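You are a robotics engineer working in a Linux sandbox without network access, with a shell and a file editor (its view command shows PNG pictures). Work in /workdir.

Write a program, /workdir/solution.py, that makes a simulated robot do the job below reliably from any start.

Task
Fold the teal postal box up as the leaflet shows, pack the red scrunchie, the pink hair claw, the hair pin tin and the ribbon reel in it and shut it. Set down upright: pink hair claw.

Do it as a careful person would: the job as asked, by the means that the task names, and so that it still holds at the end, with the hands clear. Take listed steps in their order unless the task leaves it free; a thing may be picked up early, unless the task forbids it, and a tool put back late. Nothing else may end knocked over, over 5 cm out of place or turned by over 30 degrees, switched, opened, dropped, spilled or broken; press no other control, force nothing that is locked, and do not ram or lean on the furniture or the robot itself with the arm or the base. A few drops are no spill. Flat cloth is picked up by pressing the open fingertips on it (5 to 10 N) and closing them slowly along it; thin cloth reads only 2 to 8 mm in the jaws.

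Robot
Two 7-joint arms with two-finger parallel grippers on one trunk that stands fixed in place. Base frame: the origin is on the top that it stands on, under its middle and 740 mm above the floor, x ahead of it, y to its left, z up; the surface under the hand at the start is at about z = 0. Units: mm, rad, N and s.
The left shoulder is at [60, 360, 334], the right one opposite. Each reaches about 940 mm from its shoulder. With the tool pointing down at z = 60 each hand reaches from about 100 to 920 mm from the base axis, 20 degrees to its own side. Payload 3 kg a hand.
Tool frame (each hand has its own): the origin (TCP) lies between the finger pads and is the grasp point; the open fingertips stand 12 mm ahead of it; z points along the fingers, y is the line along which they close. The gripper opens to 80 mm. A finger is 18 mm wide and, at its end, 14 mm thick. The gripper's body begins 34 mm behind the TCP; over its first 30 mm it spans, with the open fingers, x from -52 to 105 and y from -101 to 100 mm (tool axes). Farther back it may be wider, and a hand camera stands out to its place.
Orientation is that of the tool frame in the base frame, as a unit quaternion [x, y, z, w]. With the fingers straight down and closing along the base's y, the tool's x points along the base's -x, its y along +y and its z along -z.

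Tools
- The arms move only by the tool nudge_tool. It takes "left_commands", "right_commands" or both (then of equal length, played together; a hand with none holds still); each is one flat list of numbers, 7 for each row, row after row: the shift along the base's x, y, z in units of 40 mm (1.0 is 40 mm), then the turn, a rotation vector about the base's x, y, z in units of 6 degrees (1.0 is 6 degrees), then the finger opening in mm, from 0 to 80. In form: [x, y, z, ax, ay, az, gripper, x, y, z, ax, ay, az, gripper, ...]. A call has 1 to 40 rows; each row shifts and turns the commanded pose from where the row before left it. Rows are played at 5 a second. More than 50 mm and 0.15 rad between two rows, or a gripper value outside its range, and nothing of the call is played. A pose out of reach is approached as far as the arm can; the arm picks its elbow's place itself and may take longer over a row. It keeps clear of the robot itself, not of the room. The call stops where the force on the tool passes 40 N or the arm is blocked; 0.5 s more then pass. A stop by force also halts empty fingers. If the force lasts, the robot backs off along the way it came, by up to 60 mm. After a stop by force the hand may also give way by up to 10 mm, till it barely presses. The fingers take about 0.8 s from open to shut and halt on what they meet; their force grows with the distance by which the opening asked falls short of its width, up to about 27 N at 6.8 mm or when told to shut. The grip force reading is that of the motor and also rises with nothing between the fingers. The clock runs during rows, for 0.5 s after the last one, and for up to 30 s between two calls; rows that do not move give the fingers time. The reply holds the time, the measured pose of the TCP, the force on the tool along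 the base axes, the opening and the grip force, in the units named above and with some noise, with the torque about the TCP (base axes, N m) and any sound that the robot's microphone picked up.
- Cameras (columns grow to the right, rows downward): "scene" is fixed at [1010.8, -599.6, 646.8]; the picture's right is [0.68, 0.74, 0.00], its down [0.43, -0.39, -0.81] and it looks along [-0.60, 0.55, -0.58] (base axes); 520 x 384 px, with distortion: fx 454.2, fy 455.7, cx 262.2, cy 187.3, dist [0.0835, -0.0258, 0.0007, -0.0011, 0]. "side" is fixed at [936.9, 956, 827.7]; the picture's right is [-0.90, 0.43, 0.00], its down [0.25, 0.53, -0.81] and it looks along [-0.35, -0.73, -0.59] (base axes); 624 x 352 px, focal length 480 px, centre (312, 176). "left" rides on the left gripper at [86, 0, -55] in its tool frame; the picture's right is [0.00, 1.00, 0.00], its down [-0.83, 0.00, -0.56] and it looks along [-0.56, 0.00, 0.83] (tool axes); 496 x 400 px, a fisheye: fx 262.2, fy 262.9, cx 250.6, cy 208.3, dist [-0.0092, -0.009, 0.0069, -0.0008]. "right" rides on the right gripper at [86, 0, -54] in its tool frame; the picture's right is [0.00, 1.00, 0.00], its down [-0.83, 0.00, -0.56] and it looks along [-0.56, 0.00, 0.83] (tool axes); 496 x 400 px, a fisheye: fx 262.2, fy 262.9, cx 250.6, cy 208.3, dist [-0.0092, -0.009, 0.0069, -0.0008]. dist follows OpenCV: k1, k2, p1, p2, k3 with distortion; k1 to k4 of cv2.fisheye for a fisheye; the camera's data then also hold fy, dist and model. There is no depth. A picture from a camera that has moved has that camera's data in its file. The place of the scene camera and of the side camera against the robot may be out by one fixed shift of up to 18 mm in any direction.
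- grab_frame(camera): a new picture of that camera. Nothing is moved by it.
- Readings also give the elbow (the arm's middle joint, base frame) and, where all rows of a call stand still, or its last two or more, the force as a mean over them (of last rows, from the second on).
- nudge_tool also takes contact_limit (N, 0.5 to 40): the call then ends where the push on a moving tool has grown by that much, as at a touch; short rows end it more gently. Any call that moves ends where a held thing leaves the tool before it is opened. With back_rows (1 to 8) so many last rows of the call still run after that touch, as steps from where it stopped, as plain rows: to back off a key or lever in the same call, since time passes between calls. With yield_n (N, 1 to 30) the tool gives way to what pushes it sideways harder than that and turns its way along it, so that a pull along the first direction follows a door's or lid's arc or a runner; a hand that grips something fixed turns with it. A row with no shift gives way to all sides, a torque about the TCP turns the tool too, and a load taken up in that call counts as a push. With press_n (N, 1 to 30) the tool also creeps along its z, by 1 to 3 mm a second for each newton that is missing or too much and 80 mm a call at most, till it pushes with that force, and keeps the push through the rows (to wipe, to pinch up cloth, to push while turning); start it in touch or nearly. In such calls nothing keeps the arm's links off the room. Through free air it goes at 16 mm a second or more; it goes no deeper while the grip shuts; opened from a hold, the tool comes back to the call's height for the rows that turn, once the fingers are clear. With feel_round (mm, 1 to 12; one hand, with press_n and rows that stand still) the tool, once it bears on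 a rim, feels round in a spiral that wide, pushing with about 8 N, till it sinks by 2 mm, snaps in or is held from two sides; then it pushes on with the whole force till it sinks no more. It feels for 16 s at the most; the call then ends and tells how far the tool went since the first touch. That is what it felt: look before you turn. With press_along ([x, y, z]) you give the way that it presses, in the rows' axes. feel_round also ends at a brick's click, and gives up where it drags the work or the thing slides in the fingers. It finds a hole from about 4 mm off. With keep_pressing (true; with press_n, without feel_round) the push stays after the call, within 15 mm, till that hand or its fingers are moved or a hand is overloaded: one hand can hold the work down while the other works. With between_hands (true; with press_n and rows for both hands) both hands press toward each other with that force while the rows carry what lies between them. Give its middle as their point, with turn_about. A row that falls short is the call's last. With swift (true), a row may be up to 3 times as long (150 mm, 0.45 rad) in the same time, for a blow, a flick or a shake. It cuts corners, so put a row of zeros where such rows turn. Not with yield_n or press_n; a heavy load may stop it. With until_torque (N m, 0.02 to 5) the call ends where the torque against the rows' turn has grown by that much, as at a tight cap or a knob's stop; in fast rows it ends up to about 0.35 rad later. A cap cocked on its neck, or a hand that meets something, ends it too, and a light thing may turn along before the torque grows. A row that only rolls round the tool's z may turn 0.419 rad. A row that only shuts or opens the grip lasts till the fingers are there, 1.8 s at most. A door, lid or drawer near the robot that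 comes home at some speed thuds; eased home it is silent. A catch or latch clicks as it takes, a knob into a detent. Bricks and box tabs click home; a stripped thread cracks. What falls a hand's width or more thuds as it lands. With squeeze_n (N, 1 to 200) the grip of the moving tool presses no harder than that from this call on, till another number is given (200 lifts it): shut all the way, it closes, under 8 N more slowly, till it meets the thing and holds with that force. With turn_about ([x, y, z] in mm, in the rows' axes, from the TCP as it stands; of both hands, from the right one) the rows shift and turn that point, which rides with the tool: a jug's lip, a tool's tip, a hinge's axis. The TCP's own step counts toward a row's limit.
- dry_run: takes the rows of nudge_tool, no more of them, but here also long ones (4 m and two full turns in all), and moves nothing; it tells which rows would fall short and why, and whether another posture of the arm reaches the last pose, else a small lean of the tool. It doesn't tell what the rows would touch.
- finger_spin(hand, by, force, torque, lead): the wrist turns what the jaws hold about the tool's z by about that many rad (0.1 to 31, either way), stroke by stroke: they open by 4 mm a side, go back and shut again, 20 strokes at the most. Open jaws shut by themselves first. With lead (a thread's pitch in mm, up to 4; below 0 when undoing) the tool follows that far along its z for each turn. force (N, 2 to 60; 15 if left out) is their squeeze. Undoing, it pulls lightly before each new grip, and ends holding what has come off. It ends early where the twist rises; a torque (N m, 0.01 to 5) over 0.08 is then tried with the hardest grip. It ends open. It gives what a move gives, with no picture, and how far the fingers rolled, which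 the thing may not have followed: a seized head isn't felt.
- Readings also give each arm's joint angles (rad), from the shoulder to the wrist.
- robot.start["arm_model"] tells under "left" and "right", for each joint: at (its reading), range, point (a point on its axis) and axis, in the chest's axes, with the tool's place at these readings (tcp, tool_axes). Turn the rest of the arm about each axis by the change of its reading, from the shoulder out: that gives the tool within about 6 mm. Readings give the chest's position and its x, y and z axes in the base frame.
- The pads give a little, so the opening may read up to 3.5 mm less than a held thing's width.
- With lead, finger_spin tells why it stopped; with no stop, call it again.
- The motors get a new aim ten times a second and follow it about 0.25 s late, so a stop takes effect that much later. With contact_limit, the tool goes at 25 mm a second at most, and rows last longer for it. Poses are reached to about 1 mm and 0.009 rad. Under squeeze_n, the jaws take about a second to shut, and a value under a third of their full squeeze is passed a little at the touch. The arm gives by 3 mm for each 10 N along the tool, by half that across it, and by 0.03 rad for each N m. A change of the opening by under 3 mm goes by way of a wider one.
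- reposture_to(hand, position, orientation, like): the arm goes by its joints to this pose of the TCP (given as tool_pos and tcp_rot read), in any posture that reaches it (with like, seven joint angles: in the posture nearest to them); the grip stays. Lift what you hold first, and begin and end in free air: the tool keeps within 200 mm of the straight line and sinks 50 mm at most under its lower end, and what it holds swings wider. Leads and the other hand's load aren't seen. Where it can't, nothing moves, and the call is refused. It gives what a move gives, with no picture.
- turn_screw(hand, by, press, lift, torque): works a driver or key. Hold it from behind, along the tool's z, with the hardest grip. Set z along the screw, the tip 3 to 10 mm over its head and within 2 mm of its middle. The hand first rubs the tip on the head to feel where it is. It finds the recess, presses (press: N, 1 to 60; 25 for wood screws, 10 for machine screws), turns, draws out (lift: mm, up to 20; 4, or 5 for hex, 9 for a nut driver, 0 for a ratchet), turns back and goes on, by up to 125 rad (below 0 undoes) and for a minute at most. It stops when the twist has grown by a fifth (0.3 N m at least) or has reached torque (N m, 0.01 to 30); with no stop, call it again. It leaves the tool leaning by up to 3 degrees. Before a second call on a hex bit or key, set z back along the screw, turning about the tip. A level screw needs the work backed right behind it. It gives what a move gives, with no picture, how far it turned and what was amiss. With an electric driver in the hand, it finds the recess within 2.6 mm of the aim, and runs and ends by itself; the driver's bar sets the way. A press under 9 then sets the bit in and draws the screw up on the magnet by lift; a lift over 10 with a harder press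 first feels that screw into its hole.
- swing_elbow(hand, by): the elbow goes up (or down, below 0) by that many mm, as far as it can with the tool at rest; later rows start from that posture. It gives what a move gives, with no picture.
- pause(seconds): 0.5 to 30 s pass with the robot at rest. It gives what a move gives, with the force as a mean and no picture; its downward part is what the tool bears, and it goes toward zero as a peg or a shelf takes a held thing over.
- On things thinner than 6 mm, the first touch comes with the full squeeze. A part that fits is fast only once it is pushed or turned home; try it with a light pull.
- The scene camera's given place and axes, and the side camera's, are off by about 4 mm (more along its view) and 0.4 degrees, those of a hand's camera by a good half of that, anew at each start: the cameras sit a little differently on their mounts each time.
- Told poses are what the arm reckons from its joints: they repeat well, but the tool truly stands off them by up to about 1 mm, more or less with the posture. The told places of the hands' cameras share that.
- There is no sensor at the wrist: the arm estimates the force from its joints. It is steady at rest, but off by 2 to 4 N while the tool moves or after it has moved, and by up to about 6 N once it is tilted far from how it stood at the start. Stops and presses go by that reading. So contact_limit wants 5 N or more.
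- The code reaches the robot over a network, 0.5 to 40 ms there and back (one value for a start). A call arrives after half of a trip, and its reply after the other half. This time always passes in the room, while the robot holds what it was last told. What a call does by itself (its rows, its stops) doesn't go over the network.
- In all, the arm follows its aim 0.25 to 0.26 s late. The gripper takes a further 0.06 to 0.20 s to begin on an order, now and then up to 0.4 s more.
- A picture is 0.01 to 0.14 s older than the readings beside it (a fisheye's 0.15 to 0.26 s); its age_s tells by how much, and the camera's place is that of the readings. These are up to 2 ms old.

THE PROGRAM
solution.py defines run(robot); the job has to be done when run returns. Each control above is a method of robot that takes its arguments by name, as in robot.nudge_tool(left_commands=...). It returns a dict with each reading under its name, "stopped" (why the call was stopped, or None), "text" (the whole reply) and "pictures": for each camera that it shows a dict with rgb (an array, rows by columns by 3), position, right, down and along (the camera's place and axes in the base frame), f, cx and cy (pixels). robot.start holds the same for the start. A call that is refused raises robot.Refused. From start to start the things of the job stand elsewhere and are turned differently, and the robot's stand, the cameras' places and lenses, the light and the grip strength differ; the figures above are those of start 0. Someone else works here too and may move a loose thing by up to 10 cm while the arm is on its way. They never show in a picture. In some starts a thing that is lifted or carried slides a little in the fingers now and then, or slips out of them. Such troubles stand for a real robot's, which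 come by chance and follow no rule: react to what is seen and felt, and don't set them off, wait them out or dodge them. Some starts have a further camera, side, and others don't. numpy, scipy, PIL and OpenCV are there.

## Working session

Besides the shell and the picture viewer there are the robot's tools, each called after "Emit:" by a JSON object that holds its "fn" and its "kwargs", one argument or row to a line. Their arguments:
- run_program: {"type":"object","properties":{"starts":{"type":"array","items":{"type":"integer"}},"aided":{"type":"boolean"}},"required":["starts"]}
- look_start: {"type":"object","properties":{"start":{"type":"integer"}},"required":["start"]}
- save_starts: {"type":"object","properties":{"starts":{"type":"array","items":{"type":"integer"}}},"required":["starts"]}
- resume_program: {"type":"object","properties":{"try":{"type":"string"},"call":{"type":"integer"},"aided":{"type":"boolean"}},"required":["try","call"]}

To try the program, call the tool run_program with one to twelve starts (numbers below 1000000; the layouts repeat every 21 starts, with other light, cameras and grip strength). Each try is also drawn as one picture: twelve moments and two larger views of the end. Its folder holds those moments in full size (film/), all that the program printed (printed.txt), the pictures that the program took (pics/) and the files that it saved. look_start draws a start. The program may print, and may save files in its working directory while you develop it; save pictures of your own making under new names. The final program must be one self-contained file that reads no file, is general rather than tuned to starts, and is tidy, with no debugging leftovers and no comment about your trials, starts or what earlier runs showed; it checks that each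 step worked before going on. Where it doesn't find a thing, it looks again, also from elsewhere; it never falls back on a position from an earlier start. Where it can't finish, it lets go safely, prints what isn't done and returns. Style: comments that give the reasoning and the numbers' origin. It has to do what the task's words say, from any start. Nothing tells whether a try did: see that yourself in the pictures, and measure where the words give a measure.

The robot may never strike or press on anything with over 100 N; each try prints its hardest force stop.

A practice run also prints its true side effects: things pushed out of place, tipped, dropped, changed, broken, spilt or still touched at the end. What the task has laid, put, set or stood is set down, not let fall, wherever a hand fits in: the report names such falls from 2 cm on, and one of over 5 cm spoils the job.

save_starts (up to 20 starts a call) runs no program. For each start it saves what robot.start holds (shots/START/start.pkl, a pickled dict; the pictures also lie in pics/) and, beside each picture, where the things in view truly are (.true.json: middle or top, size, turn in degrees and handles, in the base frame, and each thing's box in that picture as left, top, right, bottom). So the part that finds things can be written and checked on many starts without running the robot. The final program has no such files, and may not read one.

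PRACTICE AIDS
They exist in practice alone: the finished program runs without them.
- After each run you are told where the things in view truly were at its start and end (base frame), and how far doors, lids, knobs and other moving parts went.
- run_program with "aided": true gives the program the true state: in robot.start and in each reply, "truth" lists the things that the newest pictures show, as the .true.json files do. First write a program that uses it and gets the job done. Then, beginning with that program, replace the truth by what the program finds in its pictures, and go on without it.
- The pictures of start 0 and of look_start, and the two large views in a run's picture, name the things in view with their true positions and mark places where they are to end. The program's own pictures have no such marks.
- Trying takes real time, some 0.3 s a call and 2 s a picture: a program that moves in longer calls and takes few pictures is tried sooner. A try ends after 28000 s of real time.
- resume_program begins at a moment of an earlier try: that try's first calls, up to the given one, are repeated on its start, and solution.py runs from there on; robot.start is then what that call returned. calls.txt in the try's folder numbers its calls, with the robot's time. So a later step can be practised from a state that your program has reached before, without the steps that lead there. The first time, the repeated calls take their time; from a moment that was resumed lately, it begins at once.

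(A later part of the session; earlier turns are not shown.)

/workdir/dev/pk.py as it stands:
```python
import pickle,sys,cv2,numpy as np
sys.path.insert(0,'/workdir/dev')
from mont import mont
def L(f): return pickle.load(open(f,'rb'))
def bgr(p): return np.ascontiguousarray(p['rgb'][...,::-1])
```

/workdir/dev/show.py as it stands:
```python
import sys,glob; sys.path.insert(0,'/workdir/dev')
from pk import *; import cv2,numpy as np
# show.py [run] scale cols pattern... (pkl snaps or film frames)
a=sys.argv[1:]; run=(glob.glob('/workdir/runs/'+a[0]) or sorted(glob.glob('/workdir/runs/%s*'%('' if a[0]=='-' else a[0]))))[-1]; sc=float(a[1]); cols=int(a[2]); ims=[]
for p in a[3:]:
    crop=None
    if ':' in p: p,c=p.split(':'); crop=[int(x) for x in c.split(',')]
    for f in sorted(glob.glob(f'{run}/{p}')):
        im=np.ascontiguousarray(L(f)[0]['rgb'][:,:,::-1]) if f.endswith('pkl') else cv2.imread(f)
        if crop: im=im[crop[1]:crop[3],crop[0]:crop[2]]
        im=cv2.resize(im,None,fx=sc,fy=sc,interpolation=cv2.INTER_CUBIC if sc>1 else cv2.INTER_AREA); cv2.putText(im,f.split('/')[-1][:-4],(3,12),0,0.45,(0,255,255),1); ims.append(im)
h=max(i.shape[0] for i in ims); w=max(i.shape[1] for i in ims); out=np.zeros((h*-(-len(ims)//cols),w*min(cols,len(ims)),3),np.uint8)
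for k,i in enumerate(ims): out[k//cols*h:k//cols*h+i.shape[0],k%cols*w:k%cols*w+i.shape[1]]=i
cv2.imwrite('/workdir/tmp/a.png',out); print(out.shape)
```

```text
truly, at the end (base frame, mm): teal postal box middle [528.0, -30.0, 2.0], turned -2.0 degrees; red scrunchie middle [561.0, -73.0, 12.0], its own corners [[585.0, -60.0, 13.0], [551.0, -47.0, 12.0], [535.0, -87.0, 12.0], [567.0, -101.0, 12.0]], 73% lying open; teal postal box inside top [528.0, -28.0, 3.0], turned -2.0 degrees; pink hair claw middle [491.0, -68.0, 18.0], turned 43.0 degrees; hair pin tin middle [493.0, 6.0, 13.0], turned 164.0 degrees; ribbon reel middle [565.0, 4.0, 14.0], turned 47.0 degrees; teal postal box lid middle [528.0, -23.0, 47.0], turned to 94.0 degrees (shut 90.0, open 0.0); teal postal box wall top middle [524.0, -124.0, 51.0], turned to 90.0 degrees (shut 90.0, open 0.0); teal postal box left lid wing middle [442.0, -23.0, 28.0], turned to 94.2 degrees (shut 90.0, open 0.0); teal postal box right lid wing middle [614.0, -29.0, 28.0], turned to 92.1 degrees (shut 90.0, open 0.0); teal postal box inner wall middle [524.0, -120.0, 26.0], turned to 89.2 degrees (shut 90.0, open 0.0); teal postal box lid flap middle [525.0, -115.0, 24.0], turned to 85.8 degrees (shut 90.0, open 0.0); teal postal box left side middle [437.0, -27.0, 26.0], turned to 90.4 degrees (shut 90.0, open 0.0); teal postal box front wall middle [524.0, -127.0, 26.0], turned to 89.4 degrees (shut 90.0, open 0.0); teal postal box right side middle [619.0, -34.0, 26.0], turned to 90.0 degrees (shut 90.0, open 0.0); teal postal box back wall middle [532.0, 67.0, 26.0], turned to 88.0 degrees (shut 90.0, open 0.0)
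truly, parts that move: teal postal box front wall turns from 90 (shut) to 0 (open) degrees: -0 at the start, -0.8 to 90.6 on the way, 89.4 at the end; teal postal box wall top turns from 90 (shut) to 0 (open) degrees: -0 at the start, -0.3 to 97.2 on the way, 90 at the end; teal postal box right front ear turns from 90 (shut) to 0 (open) degrees: -0 at the start, -8.1 to 147.1 on the way, 89.6 at the end; teal postal box right side turns from 90 (shut) to 0 (open) degrees: -0 at the start, -0 to 138.4 on the way, 90 at the end; teal postal box inner wall turns from 90 (shut) to 0 (open) degrees: 0 at the start, 0 to 105.6 on the way, 89.2 at the end; teal postal box left front ear turns from 90 (shut) to 0 (open) degrees: -0 at the start, -0.5 to 147.6 on the way, 89.6 at the end; teal postal box left side turns from 90 (shut) to 0 (open) degrees: 0 at the start, 0 to 139.5 on the way, 90.4 at the end; teal postal box back wall turns from 90 (shut) to 0 (open) degrees: -0 at the start, -0.6 to 88 on the way, 88 at the end
packing the ribbon reel: the fingers closed on nothing
The box is folded, packed and shut.

start 224: the program ran to its end; ended at 826 s after 386 calls; force stops 0; side effects: none; picture: runs/108_start224/film.png
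truly, at the start (base frame, mm): teal postal box middle [496.0, 85.0, 2.0], turned 2.0 degrees; red scrunchie middle [487.0, -220.0, 14.0], its own corners [[510.0, -236.0, 14.0], [506.0, -200.0, 13.0], [462.0, -203.0, 13.0], [464.0, -237.0, 14.0]], 73% lying open; teal postal box inside top [496.0, 87.0, 3.0], turned 2.0 degrees; pink hair claw middle [489.0, -302.0, 19.0], turned 92.0 degrees; hair pin tin middle [399.0, -305.0, 14.0], turned 92.0 degrees; ribbon reel middle [397.0, -223.0, 15.0], turned 92.0 degrees; teal postal box right side middle [612.0, 89.0, 2.0], turned to 0.0 degrees (shut 90.0, open 0.0); teal postal box back wall middle [492.0, 207.0, 2.0], turned to -0.0 degrees (shut 90.0, open 0.0); teal postal box right back ear middle [608.0, 209.0, 2.0], turned to 0.0 degrees (shut 90.0, open 0.0); order tray middle [443.0, -262.0, 6.0], turned 92.0 degrees; teal postal box front wall middle [499.0, -36.0, 2.0], turned to -0.0 degrees (shut 90.0, open 0.0); teal postal box right front ear middle [615.0, -34.0, 2.0], turned to -0.0 degrees (shut 90.0, open 0.0); teal postal box left side middle [379.0, 82.0, 2.0], turned to 0.0 degrees (shut 90.0, open 0.0); teal postal box wall top middle [500.0, -64.0, 2.0], turned to -0.0 degrees (shut 90.0, open 0.0); teal postal box inner wall middle [500.0, -91.0, 2.0], turned to 0.0 degrees (shut 90.0, open 0.0); teal postal box left back ear middle [376.0, 203.0, 2.0], turned to 0.0 degrees (shut 90.0, open 0.0)
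truly, at the end (base frame, mm): teal postal box middle [549.0, 2.0, 2.0], turned 7.0 degrees; red scrunchie middle [589.0, -36.0, 12.0], its own corners [[610.0, -17.0, 13.0], [574.0, -13.0, 12.0], [568.0, -56.0, 12.0], [601.0, -62.0, 12.0]], 72% lying open; teal postal box inside top [548.0, 4.0, 3.0], turned 7.0 degrees; pink hair claw middle [518.0, -42.0, 18.0], turned 53.0 degrees; hair pin tin middle [510.0, 31.0, 13.0], turned -176.0 degrees; ribbon reel middle [579.0, 41.0, 14.0], turned 83.0 degrees; teal postal box lid middle [548.0, 9.0, 47.0], turned to 94.0 degrees (shut 90.0, open 0.0); teal postal box wall top middle [561.0, -90.0, 51.0], turned to 86.0 degrees (shut 90.0, open 0.0); teal postal box left lid wing middle [463.0, -5.0, 28.0], turned to 94.5 degrees (shut 90.0, open 0.0); teal postal box inner wall middle [560.0, -87.0, 27.0], turned to 93.2 degrees (shut 90.0, open 0.0); teal postal box right lid wing middle [634.0, 18.0, 28.0], turned to 89.8 degrees (shut 90.0, open 0.0); teal postal box lid flap middle [559.0, -82.0, 24.0], turned to 85.8 degrees (shut 90.0, open 0.0); teal postal box left side middle [458.0, -9.0, 26.0], turned to 89.7 degrees (shut 90.0, open 0.0); teal postal box front wall middle [561.0, -94.0, 26.0], turned to 89.4 degrees (shut 90.0, open 0.0); teal postal box right side middle [639.0, 14.0, 26.0], turned to 89.6 degrees (shut 90.0, open 0.0); teal postal box back wall middle [536.0, 99.0, 26.0], turned to 88.0 degrees (shut 90.0, open 0.0)
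truly, parts that move: teal postal box right side turns from 90 (shut) to 0 (open) degrees: 0 at the start, 0 to 142.7 on the way, 89.6 at the end; teal postal box back wall turns from 90 (shut) to 0 (open) degrees: -0 at the start, -0.7 to 88 on the way, 88 at the end; teal postal box right back ear turns from 90 (shut) to 0 (open) degrees: 0 at the start, -18.2 to 161.9 on the way, 92.1 at the end; teal postal box front wall turns from 90 (shut) to 0 (open) degrees: -0 at the start, -1.4 to 90.6 on the way, 89.4 at the end; teal postal box right front ear turns from 90 (shut) to 0 (open) degrees: -0 at the start, -18.3 to 147.7 on the way, 89.6 at the end; teal postal box left side turns from 90 (shut) to 0 (open) degrees: 0 at the start, 0 to 139.5 on the way, 89.7 at the end; teal postal box wall top turns from 90 (shut) to 0 (open) degrees: -0 at the start, -0.3 to 88.2 on the way, 86 at the end; teal postal box inner wall turns from 90 (shut) to 0 (open) degrees: 0 at the start, 0 to 125.3 on the way, 93.2 at the end
The box is folded, packed and shut.

start 225: the program ran to its end; ended at 840 s after 392 calls; force stops 2, the hardest at 40 N; side effects: none; picture: runs/108_start225/film.png
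truly, at the start (base frame, mm): teal postal box middle [507.0, 38.0, 2.0], turned -28.0 degrees; red scrunchie middle [464.0, -234.0, 14.0], its own corners [[485.0, -253.0, 14.0], [485.0, -216.0, 13.0], [441.0, -215.0, 13.0], [439.0, -249.0, 14.0]], 72% lying open; teal postal box inside top [508.0, 39.0, 3.0], turned -28.0 degrees; pink hair claw middle [457.0, -316.0, 19.0], turned 85.0 degrees; hair pin tin middle [367.0, -308.0, 14.0], turned 85.0 degrees; ribbon reel middle [374.0, -227.0, 15.0], turned 85.0 degrees; teal postal box right front ear middle [551.0, -125.0, 2.0], turned to -0.0 degrees (shut 90.0, open 0.0); teal postal box front wall middle [450.0, -69.0, 2.0], turned to -0.0 degrees (shut 90.0, open 0.0); teal postal box right side middle [610.0, -17.0, 2.0], turned to 0.0 degrees (shut 90.0, open 0.0); teal postal box wall top middle [436.0, -93.0, 2.0], turned to -0.0 degrees (shut 90.0, open 0.0); teal postal box inner wall middle [423.0, -117.0, 2.0], turned to -0.0 degrees (shut 90.0, open 0.0); teal postal box left front ear middle [347.0, -15.0, 2.0], turned to -0.0 degrees (shut 90.0, open 0.0); teal postal box right back ear middle [667.0, 89.0, 2.0], turned to 0.0 degrees (shut 90.0, open 0.0); order tray middle [415.0, -271.0, 6.0], turned 85.0 degrees; teal postal box left side middle [405.0, 93.0, 2.0], turned to -0.0 degrees (shut 90.0, open 0.0); teal postal box back wall middle [565.0, 145.0, 2.0], turned to -0.0 degrees (shut 90.0, open 0.0)
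truly, at the end (base frame, mm): teal postal box middle [517.0, -21.0, 2.0], turned -5.0 degrees; red scrunchie middle [550.0, -67.0, 12.0], its own corners [[573.0, -53.0, 13.0], [539.0, -41.0, 12.0], [524.0, -83.0, 12.0], [556.0, -95.0, 12.0]], 70% lying open; teal postal box inside top [517.0, -19.0, 3.0], turned -5.0 degrees; pink hair claw middle [478.0, -59.0, 18.0], turned 39.0 degrees; hair pin tin middle [485.0, 16.0, 13.0], turned 161.0 degrees; ribbon reel middle [558.0, 9.0, 14.0], turned 75.0 degrees; teal postal box lid middle [518.0, -14.0, 47.0], turned to 94.0 degrees (shut 90.0, open 0.0); teal postal box wall top middle [509.0, -114.0, 51.0], turned to 88.8 degrees (shut 90.0, open 0.0); teal postal box left lid wing middle [432.0, -9.0, 28.0], turned to 94.1 degrees (shut 90.0, open 0.0); teal postal box inner wall middle [509.0, -110.0, 27.0], turned to 90.4 degrees (shut 90.0, open 0.0); teal postal box right lid wing middle [603.0, -25.0, 28.0], turned to 93.3 degrees (shut 90.0, open 0.0); teal postal box lid flap middle [509.0, -106.0, 24.0], turned to 85.8 degrees (shut 90.0, open 0.0); teal postal box left side middle [426.0, -13.0, 26.0], turned to 90.1 degrees (shut 90.0, open 0.0); teal postal box front wall middle [508.0, -117.0, 26.0], turned to 89.4 degrees (shut 90.0, open 0.0); teal postal box right side middle [608.0, -29.0, 26.0], turned to 89.7 degrees (shut 90.0, open 0.0); teal postal box back wall middle [526.0, 76.0, 26.0], turned to 87.9 degrees (shut 90.0, open 0.0)
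truly, parts that move: teal postal box right front ear turns from 90 (shut) to 0 (open) degrees: -0 at the start, -10.9 to 147.2 on the way, 89.6 at the end; teal postal box front wall turns from 90 (shut) to 0 (open) degrees: -0 at the start, -0.1 to 90.6 on the way, 89.4 at the end; teal postal box right side turns from 90 (shut) to 0 (open) degrees: 0 at the start, 0 to 139.8 on the way, 89.7 at the end; teal postal box wall top turns from 90 (shut) to 0 (open) degrees: -0 at the start, -0.2 to 96.5 on the way, 88.8 at the end; teal postal box inner wall turns from 90 (shut) to 0 (open) degrees: -0 at the start, -0 to 108.6 on the way, 90.4 at the end; teal postal box left front ear turns from 90 (shut) to 0 (open) degrees: -0 at the start, -0.9 to 147.8 on the way, 89.6 at the end; teal postal box right back ear turns from 90 (shut) to 0 (open) degrees: 0 at the start, -10.8 to 162.2 on the way, 92.6 at the end; teal postal box left side turns from 90 (shut) to 0 (open) degrees: -0 at the start, -0 to 138.9 on the way, 90.1 at the end
moving the flat box into reach: stopped in row 14 (left hand): the force on the tool passed its limit at 40 N (the readings are from after the stop); the commanded pose is now the measured one
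The box is folded, packed and shut.

start 226: the program ran to its end; ended at 961 s after 445 calls; force stops 2, the hardest at 40 N; side effects: none; picture: runs/108_start226/film.png
truly, at the start (base frame, mm): teal postal box middle [52.0, -193.0, 2.0], turned 178.0 degrees; red scrunchie middle [56.0, 104.0, 14.0], its own corners [[34.0, 121.0, 14.0], [36.0, 85.0, 13.0], [80.0, 87.0, 13.0], [79.0, 120.0, 14.0]], 71% lying open; teal postal box inside top [52.0, -195.0, 3.0], turned 178.0 degrees; pink hair claw middle [57.0, 186.0, 19.0], turned -91.0 degrees; hair pin tin middle [147.0, 185.0, 14.0], turned -91.0 degrees; ribbon reel middle [146.0, 103.0, 15.0], turned -91.0 degrees; box leaflet middle [390.0, -84.0, 133.0], turned -106.0 degrees; left window handle middle [779.0, 135.0, 607.0], turned to 0.0 degrees (shut 0.0, open 90.0)
truly, at the end (base frame, mm): teal postal box middle [430.0, -446.0, 2.0], turned -180.0 degrees; teal postal box inside top [430.0, -448.0, 3.0], turned -180.0 degrees; pink hair claw middle [399.0, -410.0, 18.0], turned -44.0 degrees; left window handle middle [779.0, 135.0, 607.0], turned to 0.0 degrees (shut 0.0, open 90.0); box leaflet middle [390.0, -79.0, 133.0], turned -106.0 degrees; teal postal box wall top middle [430.0, -352.0, 51.0], turned to 90.1 degrees (shut 90.0, open 0.0); teal postal box left front ear middle [492.0, -352.0, 26.0], turned to 89.6 degrees (shut 90.0, open 0.0); teal postal box front wall middle [430.0, -349.0, 26.0], turned to 89.4 degrees (shut 90.0, open 0.0); teal postal box inner wall middle [430.0, -356.0, 26.0], turned to 89.0 degrees (shut 90.0, open 0.0); teal postal box lid flap middle [430.0, -361.0, 24.0], turned to 85.3 degrees (shut 90.0, open 0.0); right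 window handle middle [779.0, -535.0, 607.0], turned to 0.0 degrees (shut 0.0, open 90.0); teal postal box right front ear middle [368.0, -353.0, 26.0], turned to 89.6 degrees (shut 90.0, open 0.0)
truly, parts that move: left window handle turns from 0 (shut) to 90 (open) degrees: 0 at the start, 0 to 0 on the way, 0 at the end; right window handle turns from 0 (shut) to 90 (open) degrees: 0 at the start, 0 to 0 on the way, 0 at the end; teal postal box left front ear turns from 90 (shut) to 0 (open) degrees: -0 at the start, -14.6 to 147.8 on the way, 89.6 at the end; teal postal box left side turns from 90 (shut) to 0 (open) degrees: 0 at the start, -0.1 to 141.6 on the way, 89.8 at the end; teal postal box left back ear turns from 90 (shut) to 0 (open) degrees: 0 at the start, -14.6 to 161.7 on the way, 89.4 at the end; teal postal box back wall turns from 90 (shut) to 0 (open) degrees: -0 at the start, -0.7 to 88.7 on the way, 87.6 at the end; teal postal box front wall turns from 90 (shut) to 0 (open) degrees: -0 at the start, -1.1 to 90.6 on the way, 89.4 at the end; teal postal box wall top turns from 90 (shut) to 0 (open) degrees: -0 at the start, -0.3 to 97.3 on the way, 90.1 at the end
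moving the flat box into reach: stopped in row 10 (right hand): the force on the tool passed its limit at 40 N (the readings are from after the stop); the commanded pose is now the measured one
The box is folded, packed and shut.

start 227: the program ran to its end; ended at 819 s after 382 calls; force stops 0; side effects: none; picture: runs/108_start227/film.png
truly, at the start (base frame, mm): teal postal box middle [461.0, 63.0, 2.0], turned -10.0 degrees; red scrunchie middle [471.0, -235.0, 14.0], its own corners [[494.0, -251.0, 14.0], [489.0, -215.0, 13.0], [446.0, -219.0, 13.0], [448.0, -253.0, 14.0]], 72% lying open; teal postal box inside top [461.0, 65.0, 3.0], turned -10.0 degrees; pink hair claw middle [474.0, -317.0, 19.0], turned 93.0 degrees; hair pin tin middle [384.0, -322.0, 14.0], turned 93.0 degrees; ribbon reel middle [381.0, -240.0, 15.0], turned 93.0 degrees; teal postal box right side middle [575.0, 43.0, 2.0], turned to 0.0 degrees (shut 90.0, open 0.0); teal postal box right front ear middle [553.0, -78.0, 2.0], turned to -0.0 degrees (shut 90.0, open 0.0); order tray middle [428.0, -279.0, 6.0], turned 93.0 degrees; teal postal box right back ear middle [596.0, 161.0, 2.0], turned to 0.0 degrees (shut 90.0, open 0.0); teal postal box front wall middle [439.0, -56.0, 2.0], turned to -0.0 degrees (shut 90.0, open 0.0); teal postal box back wall middle [482.0, 183.0, 2.0], turned to -0.0 degrees (shut 90.0, open 0.0); teal postal box wall top middle [435.0, -84.0, 2.0], turned to -0.0 degrees (shut 90.0, open 0.0); teal postal box inner wall middle [430.0, -111.0, 2.0], turned to 0.0 degrees (shut 90.0, open 0.0); teal postal box left side middle [347.0, 84.0, 2.0], turned to 0.0 degrees (shut 90.0, open 0.0); teal postal box right lid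 wing middle [608.0, 281.0, 2.0], turned to 0.0 degrees (shut 90.0, open 0.0)
truly, at the end (base frame, mm): teal postal box middle [541.0, -12.0, 2.0], turned 7.0 degrees; red scrunchie middle [583.0, -50.0, 12.0], its own corners [[604.0, -31.0, 13.0], [568.0, -27.0, 12.0], [562.0, -70.0, 12.0], [595.0, -76.0, 12.0]], 71% lying open; teal postal box inside top [541.0, -11.0, 3.0], turned 7.0 degrees; pink hair claw middle [511.0, -54.0, 18.0], turned 51.0 degrees; hair pin tin middle [502.0, 18.0, 13.0], turned -175.0 degrees; ribbon reel middle [574.0, 26.0, 14.0], turned 83.0 degrees; teal postal box lid middle [541.0, -5.0, 47.0], turned to 94.3 degrees (shut 90.0, open 0.0); teal postal box wall top middle [552.0, -105.0, 51.0], turned to 86.0 degrees (shut 90.0, open 0.0); teal postal box right lid wing middle [626.0, 2.0, 28.0], turned to 92.6 degrees (shut 90.0, open 0.0); teal postal box inner wall middle [552.0, -101.0, 27.0], turned to 93.2 degrees (shut 90.0, open 0.0); teal postal box left lid wing middle [456.0, -18.0, 28.0], turned to 94.4 degrees (shut 90.0, open 0.0); teal postal box lid flap middle [551.0, -97.0, 24.0], turned to 85.5 degrees (shut 90.0, open 0.0); teal postal box right side middle [632.0, -2.0, 26.0], turned to 90.0 degrees (shut 90.0, open 0.0); teal postal box front wall middle [553.0, -108.0, 26.0], turned to 89.4 degrees (shut 90.0, open 0.0); teal postal box left side middle [450.0, -23.0, 26.0], turned to 89.6 degrees (shut 90.0, open 0.0); teal postal box back wall middle [530.0, 85.0, 26.0], turned to 87.7 degrees (shut 90.0, open 0.0)
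truly, parts that move: teal postal box right side turns from 90 (shut) to 0 (open) degrees: 0 at the start, 0 to 141.3 on the way, 90 at the end; teal postal box right front ear turns from 90 (shut) to 0 (open) degrees: -0 at the start, -14.1 to 148 on the way, 89.6 at the end; teal postal box right back ear turns from 90 (shut) to 0 (open) degrees: 0 at the start, -14 to 161.6 on the way, 91.2 at the end; teal postal box front wall turns from 90 (shut) to 0 (open) degrees: -0 at the start, -0.1 to 90.6 on the way, 89.4 at the end; teal postal box back wall turns from 90 (shut) to 0 (open) degrees: -0 at the start, -0.9 to 87.7 on the way, 87.7 at the end; teal postal box wall top turns from 90 (shut) to 0 (open) degrees: -0 at the start, -0.3 to 87.9 on the way, 86 at the end; teal postal box inner wall turns from 90 (shut) to 0 (open) degrees: 0 at the start, 0 to 125.7 on the way, 93.2 at the end; teal postal box left side turns from 90 (shut) to 0 (open) degrees: 0 at the start, 0 to 138.6 on the way, 89.6 at the end
The box is folded, packed and shut.

start 228: the program ran to its end; ended at 1008 s after 471 calls; force stops 3, the hardest at 48 N; side effects: none; picture: runs/108_start228/film.png
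truly, at the start (base frame, mm): teal postal box middle [173.0, -123.0, 2.0], turned 172.0 degrees; red scrunchie middle [102.0, 130.0, 14.0], its own corners [[78.0, 144.0, 14.0], [85.0, 108.0, 13.0], [128.0, 115.0, 13.0], [123.0, 149.0, 14.0]], 70% lying open; teal postal box inside top [173.0, -125.0, 3.0], turned 172.0 degrees; pink hair claw middle [94.0, 212.0, 19.0], turned -84.0 degrees; hair pin tin middle [184.0, 221.0, 14.0], turned -84.0 degrees; ribbon reel middle [192.0, 139.0, 15.0], turned -84.0 degrees; box leaflet middle [519.0, -66.0, 133.0], turned -72.0 degrees; teal postal box left front ear middle [305.0, -18.0, 2.0], turned to -0.0 degrees (shut 90.0, open 0.0); teal postal box left side middle [289.0, -139.0, 2.0], turned to 0.0 degrees (shut 90.0, open 0.0); teal postal box wall top middle [194.0, 24.0, 2.0], turned to -0.0 degrees (shut 90.0, open 0.0); teal postal box front wall middle [190.0, -3.0, 2.0], turned to -0.0 degrees (shut 90.0, open 0.0); teal postal box inner wall middle [197.0, 51.0, 2.0], turned to 0.0 degrees (shut 90.0, open 0.0); teal postal box left back ear middle [272.0, -259.0, 2.0], turned to 0.0 degrees (shut 90.0, open 0.0)
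truly, at the end (base frame, mm): teal postal box middle [252.0, -67.0, 2.0], turned -180.0 degrees; red scrunchie middle [215.0, -102.0, 12.0], its own corners [[230.0, -78.0, 13.0], [194.0, -84.0, 13.0], [200.0, -128.0, 12.0], [234.0, -123.0, 13.0]], 72% lying open; teal postal box inside top [252.0, -68.0, 3.0], turned -180.0 degrees; pink hair claw middle [216.0, -25.0, 18.0], turned -44.0 degrees; hair pin tin middle [286.0, -30.0, 13.0], turned -159.0 degrees; ribbon reel middle [289.0, -98.0, 14.0], turned -78.0 degrees; box leaflet middle [518.0, -65.0, 133.0], turned -73.0 degrees
truly, parts that move: teal postal box left front ear turns from 90 (shut) to 0 (open) degrees: -0 at the start, -9.1 to 147.4 on the way, 89.6 at the end; teal postal box left side turns from 90 (shut) to 0 (open) degrees: 0 at the start, -0.1 to 138.9 on the way, 89.7 at the end; teal postal box wall top turns from 90 (shut) to 0 (open) degrees: -0 at the start, -0.3 to 97.8 on the way, 89.3 at the end; teal postal box front wall turns from 90 (shut) to 0 (open) degrees: -0 at the start, -1.1 to 90.6 on the way, 89.4 at the end; teal postal box inner wall turns from 90 (shut) to 0 (open) degrees: 0 at the start, 0 to 107.1 on the way, 89.9 at the end; teal postal box left back ear turns from 90 (shut) to 0 (open) degrees: 0 at the start, -9.1 to 161.3 on the way, 89.4 at the end; teal postal box back wall turns from 90 (shut) to 0 (open) degrees: -0 at the start, -0.8 to 87.8 on the way, 87.6 at the end; teal postal box left lid wing turns from 90 (shut) to 0 (open) degrees: 0 at the start, 0 to 158.2 on the way, 94.3 at the end
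folding the near wing: stopped in row 7 (left hand): the force on the tool passed its limit at 48 N (the readings are from after the stop); the commanded pose is now the measured one
The box is folded, packed and shut.

start 229: the program ran to its end; ended at 902 s after 410 calls; force stops 1, the hardest at 40 N; side effects: none; picture: runs/108_start229/film.png
truly, at the start (base frame, mm): teal postal box middle [490.0, -102.0, 2.0], turned 48.0 degrees; red scrunchie middle [670.0, -343.0, 14.0], its own corners [[698.0, -348.0, 14.0], [678.0, -317.0, 13.0], [641.0, -339.0, 13.0], [657.0, -369.0, 14.0]], 73% lying open; teal postal box inside top [489.0, -101.0, 3.0], turned 48.0 degrees; pink hair claw middle [708.0, -416.0, 19.0], turned 118.0 degrees; hair pin tin middle [628.0, -458.0, 14.0], turned 118.0 degrees; ribbon reel middle [590.0, -385.0, 15.0], turned 118.0 degrees; teal postal box right side middle [567.0, -16.0, 2.0], turned to 0.0 degrees (shut 90.0, open 0.0); teal postal box right back ear middle [477.0, 65.0, 2.0], turned to 0.0 degrees (shut 90.0, open 0.0); teal postal box right front ear middle [658.0, -98.0, 2.0], turned to -0.0 degrees (shut 90.0, open 0.0); teal postal box back wall middle [400.0, -21.0, 2.0], turned to -0.0 degrees (shut 90.0, open 0.0); teal postal box front wall middle [580.0, -183.0, 2.0], turned to -0.0 degrees (shut 90.0, open 0.0); teal postal box wall top middle [601.0, -202.0, 2.0], turned to -0.0 degrees (shut 90.0, open 0.0); teal postal box inner wall middle [621.0, -220.0, 2.0], turned to 0.0 degrees (shut 90.0, open 0.0); teal postal box left side middle [412.0, -189.0, 2.0], turned to 0.0 degrees (shut 90.0, open 0.0); teal postal box right lid wing middle [382.0, 138.0, 2.0], turned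 to 0.0 degrees (shut 90.0, open 0.0); teal postal box left back ear middle [323.0, -108.0, 2.0], turned to 0.0 degrees (shut 90.0, open 0.0)
truly, at the end (base frame, mm): teal postal box middle [533.0, -129.0, 2.0], turned 12.0 degrees; red scrunchie middle [577.0, -165.0, 12.0], its own corners [[590.0, -140.0, 13.0], [554.0, -148.0, 12.0], [564.0, -191.0, 12.0], [598.0, -185.0, 12.0]], 72% lying open; teal postal box inside top [533.0, -127.0, 3.0], turned 12.0 degrees; hair pin tin middle [492.0, -104.0, 13.0], turned -136.0 degrees; ribbon reel middle [564.0, -88.0, 14.0], turned 104.0 degrees; teal postal box lid middle [532.0, -122.0, 48.0], turned to 93.5 degrees (shut 90.0, open 0.0); teal postal box wall top middle [552.0, -221.0, 51.0], turned to 87.2 degrees (shut 90.0, open 0.0); teal postal box left lid wing middle [449.0, -142.0, 29.0], turned to 95.2 degrees (shut 90.0, open 0.0); teal postal box lid flap middle [550.0, -213.0, 26.0], turned to 86.3 degrees (shut 90.0, open 0.0); teal postal box right lid wing middle [616.0, -108.0, 29.0], turned to 93.6 degrees (shut 90.0, open 0.0); teal postal box inner wall middle [551.0, -217.0, 27.0], turned to 91.9 degrees (shut 90.0, open 0.0); teal postal box left side middle [443.0, -148.0, 26.0], turned to 89.7 degrees (shut 90.0, open 0.0); teal postal box front wall middle [553.0, -224.0, 26.0], turned to 89.4 degrees (shut 90.0, open 0.0); teal postal box right side middle [623.0, -111.0, 26.0], turned to 90.5 degrees (shut 90.0, open 0.0); order tray middle [649.0, -400.0, 6.0], turned 118.0 degrees; teal postal box back wall middle [514.0, -34.0, 26.0], turned to 87.9 degrees (shut 90.0, open 0.0)
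truly, parts that move: teal postal box right side turns from 90 (shut) to 0 (open) degrees: 0 at the start, 0 to 140.7 on the way, 90.5 at the end; teal postal box right back ear turns from 90 (shut) to 0 (open) degrees: 0 at the start, -12.7 to 162.1 on the way, 92.7 at the end; teal postal box right front ear turns from 90 (shut) to 0 (open) degrees: -0 at the start, -0.8 to 148 on the way, 89.6 at the end; teal postal box back wall turns from 90 (shut) to 0 (open) degrees: -0 at the start, -1 to 87.9 on the way, 87.9 at the end; teal postal box front wall turns from 90 (shut) to 0 (open) degrees: -0 at the start, -5.6 to 90.6 on the way, 89.4 at the end; teal postal box wall top turns from 90 (shut) to 0 (open) degrees: -0 at the start, -0.3 to 89.1 on the way, 87.2 at the end; teal postal box inner wall turns from 90 (shut) to 0 (open) degrees: 0 at the start, 0 to 124.2 on the way, 91.9 at the end; teal postal box left side turns from 90 (shut) to 0 (open) degrees: 0 at the start, -0.1 to 139.9 on the way, 89.7 at the end
packing the pink hair claw: the fingers closed on nothing
The box is folded, packed and shut.

start 230: the program ran to its end; ended at 956 s after 451 calls; force stops 0; side effects: none; picture: runs/108_start230/film.png
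truly, at the start (base frame, mm): teal postal box middle [117.0, -178.0, 2.0], turned 164.0 degrees; red scrunchie middle [104.0, 136.0, 14.0], its own corners [[83.0, 155.0, 14.0], [82.0, 118.0, 13.0], [125.0, 115.0, 13.0], [129.0, 149.0, 14.0]], 73% lying open; teal postal box inside top [117.0, -179.0, 3.0], turned 164.0 degrees; pink hair claw middle [114.0, 217.0, 19.0], turned -97.0 degrees; hair pin tin middle [203.0, 206.0, 14.0], turned -97.0 degrees; ribbon reel middle [193.0, 125.0, 15.0], turned -97.0 degrees; box leaflet middle [502.0, -61.0, 133.0], turned -97.0 degrees; teal postal box left front ear middle [262.0, -91.0, 2.0], turned to -0.0 degrees (shut 90.0, open 0.0); teal postal box inner wall middle [165.0, -8.0, 2.0], turned to 0.0 degrees (shut 90.0, open 0.0); teal postal box left side middle [229.0, -209.0, 2.0], turned to 0.0 degrees (shut 90.0, open 0.0); teal postal box wall top middle [157.0, -34.0, 2.0], turned to -0.0 degrees (shut 90.0, open 0.0); teal postal box front wall middle [150.0, -61.0, 2.0], turned to -0.0 degrees (shut 90.0, open 0.0); order tray middle [154.0, 171.0, 6.0], turned -97.0 degrees
truly, at the end (base frame, mm): teal postal box middle [251.0, -47.0, 2.0], turned 179.0 degrees; red scrunchie middle [212.0, -84.0, 12.0], its own corners [[229.0, -61.0, 13.0], [193.0, -64.0, 13.0], [195.0, -108.0, 12.0], [228.0, -106.0, 13.0]], 71% lying open; teal postal box inside top [251.0, -49.0, 3.0], turned 179.0 degrees; pink hair claw middle [217.0, -7.0, 18.0], turned -45.0 degrees; hair pin tin middle [287.0, -10.0, 13.0], turned -172.0 degrees; ribbon reel middle [287.0, -81.0, 14.0], turned -83.0 degrees; box leaflet middle [502.0, -62.0, 133.0], turned -97.0 degrees
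truly, parts that move: teal postal box left front ear turns from 90 (shut) to 0 (open) degrees: -0 at the start, -10.7 to 147.5 on the way, 89.6 at the end; teal postal box inner wall turns from 90 (shut) to 0 (open) degrees: 0 at the start, 0 to 107.2 on the way, 89 at the end; teal postal box left side turns from 90 (shut) to 0 (open) degrees: 0 at the start, -0.1 to 139.7 on the way, 89.7 at the end; teal postal box wall top turns from 90 (shut) to 0 (open) degrees: -0 at the start, -0.3 to 98.7 on the way, 90.1 at the end; teal postal box front wall turns from 90 (shut) to 0 (open) degrees: -0 at the start, -0 to 90.6 on the way, 89.4 at the end; teal postal box left back ear turns from 90 (shut) to 0 (open) degrees: 0 at the start, -10.6 to 162 on the way, 90.2 at the end; teal postal box back wall turns from 90 (shut) to 0 (open) degrees: -0 at the start, -0.7 to 87.8 on the way, 87.6 at the end; teal postal box right side turns from 90 (shut) to 0 (open) degrees: 0 at the start, 0 to 140.4 on the way, 90.6 at the end
The box is folded, packed and shut.
```

```bash
cd /workdir && ls runs/108_start229/pics | grep png | tr '\n' ' '; echo; cat runs/108_start229/printed.txt; grep -n "" runs/108_start229/calls.txt | sed -n '290,410p' | cut -c1-150
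```

```text
000_left.png 000_right.png 000_scene.png 000_side.png 002_left.png 003_right.png 006_left.png 007_right.png 017_right.png 019_left.png 022_left.png 024_left.png 027_right.png 029_right.png 032_right.png 035_left.png 056_left.png 066_left.png 071_right.png 091_right.png 101_right.png 105_right.png 121_right.png 125_left.png 143_left.png 147_right.png 165_right.png 209_left.png 214_right.png 234_right.png 244_left.png 248_left.png 266_left.png 277_left.png 281_left.png 293_left.png 303_left.png 326_right.png 335_left.png 337_right.png 341_right.png 345_right.png 356_right.png 358_right.png 362_right.png 366_right.png 376_right.png 378_right.png 383_right.png 387_right.png 397_right.png 399_right.png 403_right.png 407_right.png 417_right.png 420_right.png 424_right.png 428_right.png 439_right.png 441_right.png 458_left.png 460_left.png 
packing the pink hair claw: the fingers closed on nothing
The box is folded, packed and shut.
290:290 692.0 s grab_frame
291:291 695.0 s nudge_tool
292:292 695.1 s grab_frame
293:293 698.6 s nudge_tool
294:294 698.6 s dry_run
295:295 701.4 s nudge_tool
296:296 701.4 s grab_frame
297:297 701.5 s dry_run
298:298 701.5 s dry_run
299:299 703.2 s nudge_tool
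300:300 703.3 s grab_frame
301:301 703.4 s dry_run
302:302 704.5 s nudge_tool
303:303 707.3 s nudge_tool
304:304 709.0 s nudge_tool
305:305 713.1 s nudge_tool
306:306 716.9 s nudge_tool
307:307 718.6 s nudge_tool
308:308 718.6 s dry_run
309:309 719.8 s nudge_tool
310:310 719.8 s grab_frame
311:311 723.4 s nudge_tool
312:312 723.4 s grab_frame
313:313 726.9 s nudge_tool
314:314 726.9 s dry_run
315:315 730.2 s nudge_tool
316:316 730.3 s grab_frame
317:317 730.4 s dry_run
318:318 730.4 s dry_run
319:319 731.8 s nudge_tool
320:320 731.8 s grab_frame
321:321 731.9 s dry_run
322:322 733.0 s nudge_tool
323:323 735.8 s nudge_tool
324:324 737.5 s nudge_tool
325:325 743.7 s nudge_tool
326:326 747.4 s nudge_tool
327:327 749.1 s nudge_tool
328:328 749.2 s dry_run
329:329 750.3 s nudge_tool
330:330 750.4 s grab_frame
331:331 754.0 s nudge_tool
332:332 754.0 s grab_frame
333:333 757.4 s nudge_tool
334:334 757.5 s dry_run
335:335 761.4 s nudge_tool
336:336 761.4 s grab_frame
337:337 761.5 s dry_run
338:338 761.6 s dry_run
339:339 763.5 s nudge_tool
340:340 763.5 s grab_frame
341:341 763.6 s dry_run
342:342 764.8 s nudge_tool
343:343 767.5 s nudge_tool
344:344 770.6 s nudge_tool
345:345 775.2 s nudge_tool
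346:346 778.9 s nudge_tool
347:347 781.1 s nudge_tool
348:348 781.1 s dry_run
349:349 782.4 s nudge_tool
350:350 782.5 s grab_frame
351:351 786.0 s nudge_tool
352:352 786.1 s grab_frame
353:353 789.5 s nudge_tool
354:354 789.5 s dry_run
355:355 793.6 s nudge_tool
356:356 793.7 s grab_frame
357:357 793.8 s dry_run
358:358 793.8 s dry_run
359:359 797.1 s nudge_tool
360:360 797.1 s grab_frame
361:361 797.2 s dry_run
362:362 798.4 s nudge_tool
363:363 801.1 s nudge_tool
364:364 802.9 s nudge_tool
365:365 804.2 s nudge_tool
366:366 806.5 s nudge_tool
367:367 810.7 s nudge_tool
368:368 812.3 s reposture_to
369:369 812.3 s grab_frame
370:370 815.5 s nudge_tool
371:371 818.2 s nudge_tool
372:372 818.3 s grab_frame
373:373 821.6 s nudge_tool
374:374 821.7 s dry_run
375:375 825.0 s nudge_tool
376:376 825.0 s grab_frame
377:377 825.1 s dry_run
378:378 825.1 s dry_run
379:379 828.5 s nudge_tool
380:380 828.5 s grab_frame
381:381 828.6 s dry_run
382:382 829.7 s nudge_tool
383:383 832.5 s nudge_tool
384:384 834.2 s nudge_tool
385:385 838.5 s nudge_tool
386:386 842.3 s nudge_tool
387:387 844.4 s nudge_tool
388:388 844.5 s dry_run
389:389 845.8 s nudge_tool
390:390 845.8 s grab_frame
391:391 849.4 s nudge_tool
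392:392 849.4 s grab_frame
393:393 852.9 s nudge_tool
394:394 855.6 s nudge_tool
395:395 857.4 s nudge_tool
396:396 859.7 s nudge_tool
397:397 861.7 s reposture_to
398:398 867.6 s nudge_tool
399:399 871.2 s nudge_tool
400:400 875.1 s nudge_tool
401:401 876.9 s nudge_tool
402:402 878.6 s nudge_tool
403:403 880.6 s nudge_tool
404:404 883.3 s nudge_tool
405:405 893.8 s pause
406:406 895.2 s nudge_tool
407:407 899.5 s nudge_tool
408:408 899.5 s grab_frame
409:409 902.4 s nudge_tool
410:410 902.4 s grab_frame
```

```bash
cd /workdir && cat src/60_pack.py
```

```text
# With the tips this high they pass over the tray's 12 mm rim, and the palm stays clear of the walls of the box.
GRIP_HEIGHT = 12.5
OVER_WALLS, CARRY_HEIGHT = 58, 72


class Packer(Folder):
    """Takes the goods from the tray to the box."""

    def __init__(self, robot):
        super().__init__(robot)
        self.packer = None  # the hand that packs
        self.corners, self.vacated = {}, []

    def plan_packing(self, box):
        """An arm works best about 400 mm from its foot; under 300 its elbow swings out behind the table. The corners
        farthest from the tray are filled first, so that no good is carried over another."""
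        tray = np.mean([good.origin for good in self.goods.values()], 0)
        self.packer = min(HANDS, key=lambda hand: abs(np.linalg.norm(tray - ARM_FEET[hand]) - 400))
        corners = [(u, v, 0) for u in (NEAR, FAR) for v in (FRONT, BACK)]
        self.corners = dict(zip(GOODS, sorted(corners, key=lambda corner: box.local(tray) @ corner)))

    def locate(self, name, spin, height):
        """Looks for a good where it was last, then from higher up and from other sides."""
        last = self.goods[name].origin
        easy = easy_spin(self.packer, last)
        looks = (spin, height, 150), (easy, 260, 250), (easy + 90, 330, 350), (easy - 90, 330, 350)
        for spin, height, within in looks:
            # The camera stands 86 mm beside the fingers, so with them beyond the good it is nearly over it.
            eye = clear_of_robot(self.packer, Pose(last + 35 * level(spin) + UP * height, spin, opening=MAX_OPENING))
            if not self.arms.reaches(self.packer, eye):
                continue
            self.arms.hover({self.packer: eye}, height=height - TIP_AHEAD)
            if height > 100:
                self.arms.raise_elbow(self.packer)
            good = find_good(self.view(self.packer), self.leaflet, name, last, within)
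            if good:
                self.goods[name] = good
                return np.linalg.norm(good.origin - last)
        raise Unfinished(f"the {name} was not found")

    def room(self, name, low, high):
        """How far the low points stay from the other goods (25 mm in radius), and the high ones from the walls,
        which all stand within 5 mm of a square 186 mm across."""
        others = np.array([good.origin for other, good in self.goods.items() if other != name])
        return min(np.linalg.norm((low - others[:, None])[..., :2], axis=-1).min() - 25,
                   np.abs(np.abs(self.box.local(high)[:, :2]).max(1) - 93).min() - 5)

    def choose_grip(self, name):
        """The grip in reach that leaves the fingers the most room, or None if there is none for them. Close to
        the robot the hand has to lean away from it, which it does about the line along which it closes."""
        good, grips = self.goods[name], []
        easy = easy_spin(self.packer, good.origin)
        for spin in good.heading + np.arange(-360, 361, 90 if name == CLAW else 10):
            by_ends = name == CLAW and abs(wrap(spin - good.heading, 180)) > 45
            opening, jaws = 64 if by_ends else min(GOODS[name][1] + 18, 72), Frame(good.origin, spin)
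            # A finger is 14 mm thick at its tip and stands out by 26 mm at the height of the walls.
            low, high = [jaws.place([(x, y, 0) for x in (-9, 9) for y in np.linspace(-1, 1, 25) * (opening / 2 + out)])
                         for out in (FINGER_THICK, 26)]
            room = self.room(name, low, high)
            if room > -2 and abs(spin - easy) < 150:
                grips.append((min(room, 25) - abs(spin - easy) / 10 - 50 * by_ends, spin, opening))
        for lean in (0, 12, 20, 28):
            for _, spin, opening in sorted(grips, reverse=True)[:12]:
                away = np.copysign(lean, (self.box.origin - good.origin) @ level(spin)) * level(spin)
                grip = Pose(good.origin, spin, away, opening).tips_at(GRIP_HEIGHT)
                # The arm keeps a little further from the pole than a dry run tells.
                if self.arms.reaches(self.packer, grip, grip.but(10 * unit(POLE - good.origin))):
                    return grip
        if grips:
            raise Unfinished(f"the {name} is out of reach")
        return None

    def draw_free(self, name):
        """Slides a good that has fallen into a corner out of it. The lower fingertip presses on its top and takes it
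        along as the fingers open; the other stays by the wall and keeps the box from following."""
        arms, hand, at = self.arms, self.packer, self.goods[name].origin
        way = max((level(self.box.heading + angle) for angle in range(0, 360, 90)),
                  key=lambda way: self.room(name, [at + 20 * way], [at + 20 * way]))
        easy = easy_spin(hand, at)
        top = Pose(at + 4 * way, easy + wrap(bearing(way) + 90 - easy, 180), 7 * way).tips_at(GOODS[name][0] + 12)
        arms.move(hand, top.above(OVER_WALLS), top.above(OVER_WALLS), top, step=10, free=True)
        arms.press(hand, 8, settle=12)
        on, across = arms.aim[hand], way * cos(7) - UP * sin(7)
        arms.press(hand, 8, -UP, *[on.but(across * opening / 2, opening=opening) for opening in range(4, 45, 4)])

    def route(self, start, goal):
        """The way up and over to a place. It enters the box across the middle of a wall: in a corner, the fingers
        could not get round a good that had slipped."""
        poses = [start.but(UP * 8), start.above(CARRY_HEIGHT), goal.above(CARRY_HEIGHT)]
        outside, inside = np.abs(self.box.local([start.tcp, goal.tcp])[:, :2])
        if outside.max() > 130 > inside.max():
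            gate, axis = self.box.local(poses[-1].tcp) * (0.4, 0.4, 1), outside.argmax()
            gate[axis] = np.copysign(130, self.box.local(start.tcp)[axis])
            poses.insert(2, Pose(self.box.place(gate), goal.spin))
        return poses

    def holds(self, name):
        return self.arms.width(self.packer) > (1 if name == SCRUNCHIE else 10)  # the scrunchie squashes to 2 mm

    def carry(self, name, grip, goal):
        """Grips a good, carries it over the walls and sets it down. If something is in its way, it is taken back."""
        arms, hand = self.arms, self.packer
        arms.move(hand, grip.above(OVER_WALLS), grip.above(OVER_WALLS), free=True)
        arms.move(hand, grip, step=5, settle=1, contact_limit=12, restarts=0)
        grip, goal = grip.but(opening=0), goal.but(opening=0)
        arms.move(hand, grip, settle=3)
        if not self.holds(name):
            raise Halted("the fingers closed on nothing")
        for place, limit in ((goal, 8), (grip, 15)):
            with suppress(Halted):
                arms.move(hand, *self.route(arms.aim[hand], place), step=25, settle=1, carrying=True)
                arms.move(hand, place, step=4, contact_limit=limit, restarts=0)
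            # A good that has slid down in the fingers stands sooner.
            if not self.holds(name) or arms.aim[hand].height() < place.height() + 12:
                break
        mishap = "it slipped out" if not self.holds(name) else "its way was blocked" if place is grip else None
        self.goods[name] = Frame(arms.aim[hand].tcp, arms.aim[hand].spin)
        loose = arms.aim[hand].but(opening=max(arms.width(hand), GOODS[name][1]) + 9)
        arms.move(hand, loose, loose, loose.but(UP * 15), loose.above(CARRY_HEIGHT), free=True)
        if mishap:
            raise Halted(mishap)

    def inside(self, name):
        """Whether a good lies clear of the strip along the walls into which the wings and the flap come down."""
        return np.abs(self.box.local(self.goods[name].origin)).max() < 78 - max(GOODS[name][1], 46) / 2

    def pack(self, name):
        hand, other = self.packer, HANDS[self.packer == "left"]
        self.look(hand, "back")
        self.arms.hover({other: self.aside(other)})
        for _ in range(5):
            self.locate(name, easy_spin(hand, self.goods[name].origin), 150)
            if self.locate(name, (self.choose_grip(name) or self.arms.aim[hand]).spin, 100) > 10:
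                continue
            grip = self.choose_grip(name)
            if not grip:
                self.draw_free(name)
                break
            if grip.lean.any():
                # A leaning hand does not fit into the box: the good first goes where it can be taken upright.
                free = self.vacated[0] if self.vacated else grip.tcp + 80 * unit([*grip.lean, 0])
                self.carry(name, grip, grip.but((free - grip.tcp) * (1, 1, 0)))
            else:
                u, v, _ = self.corners[name]
                # With the hand across the corner, the fingers open between the neighbours and the walls.
                goal = self.box.pose((36 * u, 36 * v, GRIP_HEIGHT - 1.5), 45 * u * v)
                easy = easy_spin(hand, goal.tcp)
                self.vacated.append(grip.tcp)
                self.carry(name, grip, Pose(goal.tcp, easy + wrap(goal.spin - easy, 180)))
                self.locate(name, self.arms.aim[hand].spin, 100)
                return self.inside(name)
        return False

    def count_goods(self):
        """Looks whether all goods are in the box, and packs again what is not."""
        view = self.look(self.packer, "back")
        seen = {name: find_good(view, self.leaflet, name, self.box.origin, 100) for name in GOODS}
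        self.goods.update({name: good for name, good in seen.items() if good})
        missing = [name for name in GOODS if not (seen[name] and self.inside(name))]
        for name in missing:
            self.insist(f"packing the {name} again", self.pack, name)
        return not missing

    def clear_place(self, home):
        """Slides the shut box to the nearest free table that the leaflet does not cross on its way home."""
        box, outline = self.box, patch(-105, 105, -105, 105)
        way = leaflet_way(self.leaflet, home)[::2]

        def in_the_way(frame, margin):
            points = frame.place(outline)
            return any((np.abs(leaflet.local(points)[:, :2]) < LEAFLET_HALF + margin).all(1).any() for leaflet in way)

        def cost(spot):
            # Within 330 mm of an arm's foot, the hand that slides the box would come under that arm's shoulder.
            cramped = max(0, *(330 - np.linalg.norm(spot.origin - foot) for foot in ARM_FEET.values()))
            return 200 * self.covered(spot, 1.15 * outline) + np.linalg.norm(spot.origin - box.origin) + 2 * cramped

        if not in_the_way(box, 5):
            return True
        spots = [BoxFrame(point, box.heading) for point in patch(120, box.origin[0], -580, 580)[::2]]
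        goal = min((spot for spot in spots if not in_the_way(spot, 25)), key=cost)
        hand = min(HANDS, key=lambda hand: abs(np.linalg.norm(goal.origin - ARM_FEET[hand]) - 520))
        self.view_box(hand, self.spin_of(hand))
        self.drag(goal, {hand: (0, 0, 90 if hand == box.front_hand else -90)}, z=WALL + BOARD, lean=10)
        self.box, on_top = goal, self.arms.aim[hand]
        self.arms.move(hand, on_top.but(UP * 10), Pose(on_top.tcp + UP * 25, on_top.spin), free=True)
        self.look(hand, v=0)
        return False
```

```bash
cd /workdir && python3 dev/show.py 108_start229 0.9 3 'pics/40[37]_right.png' 'pics/4[123][04789]_right.png' 'pics/441_right.png' 'pics/460_left.png'
```

```text
(1080, 1338, 3)
```

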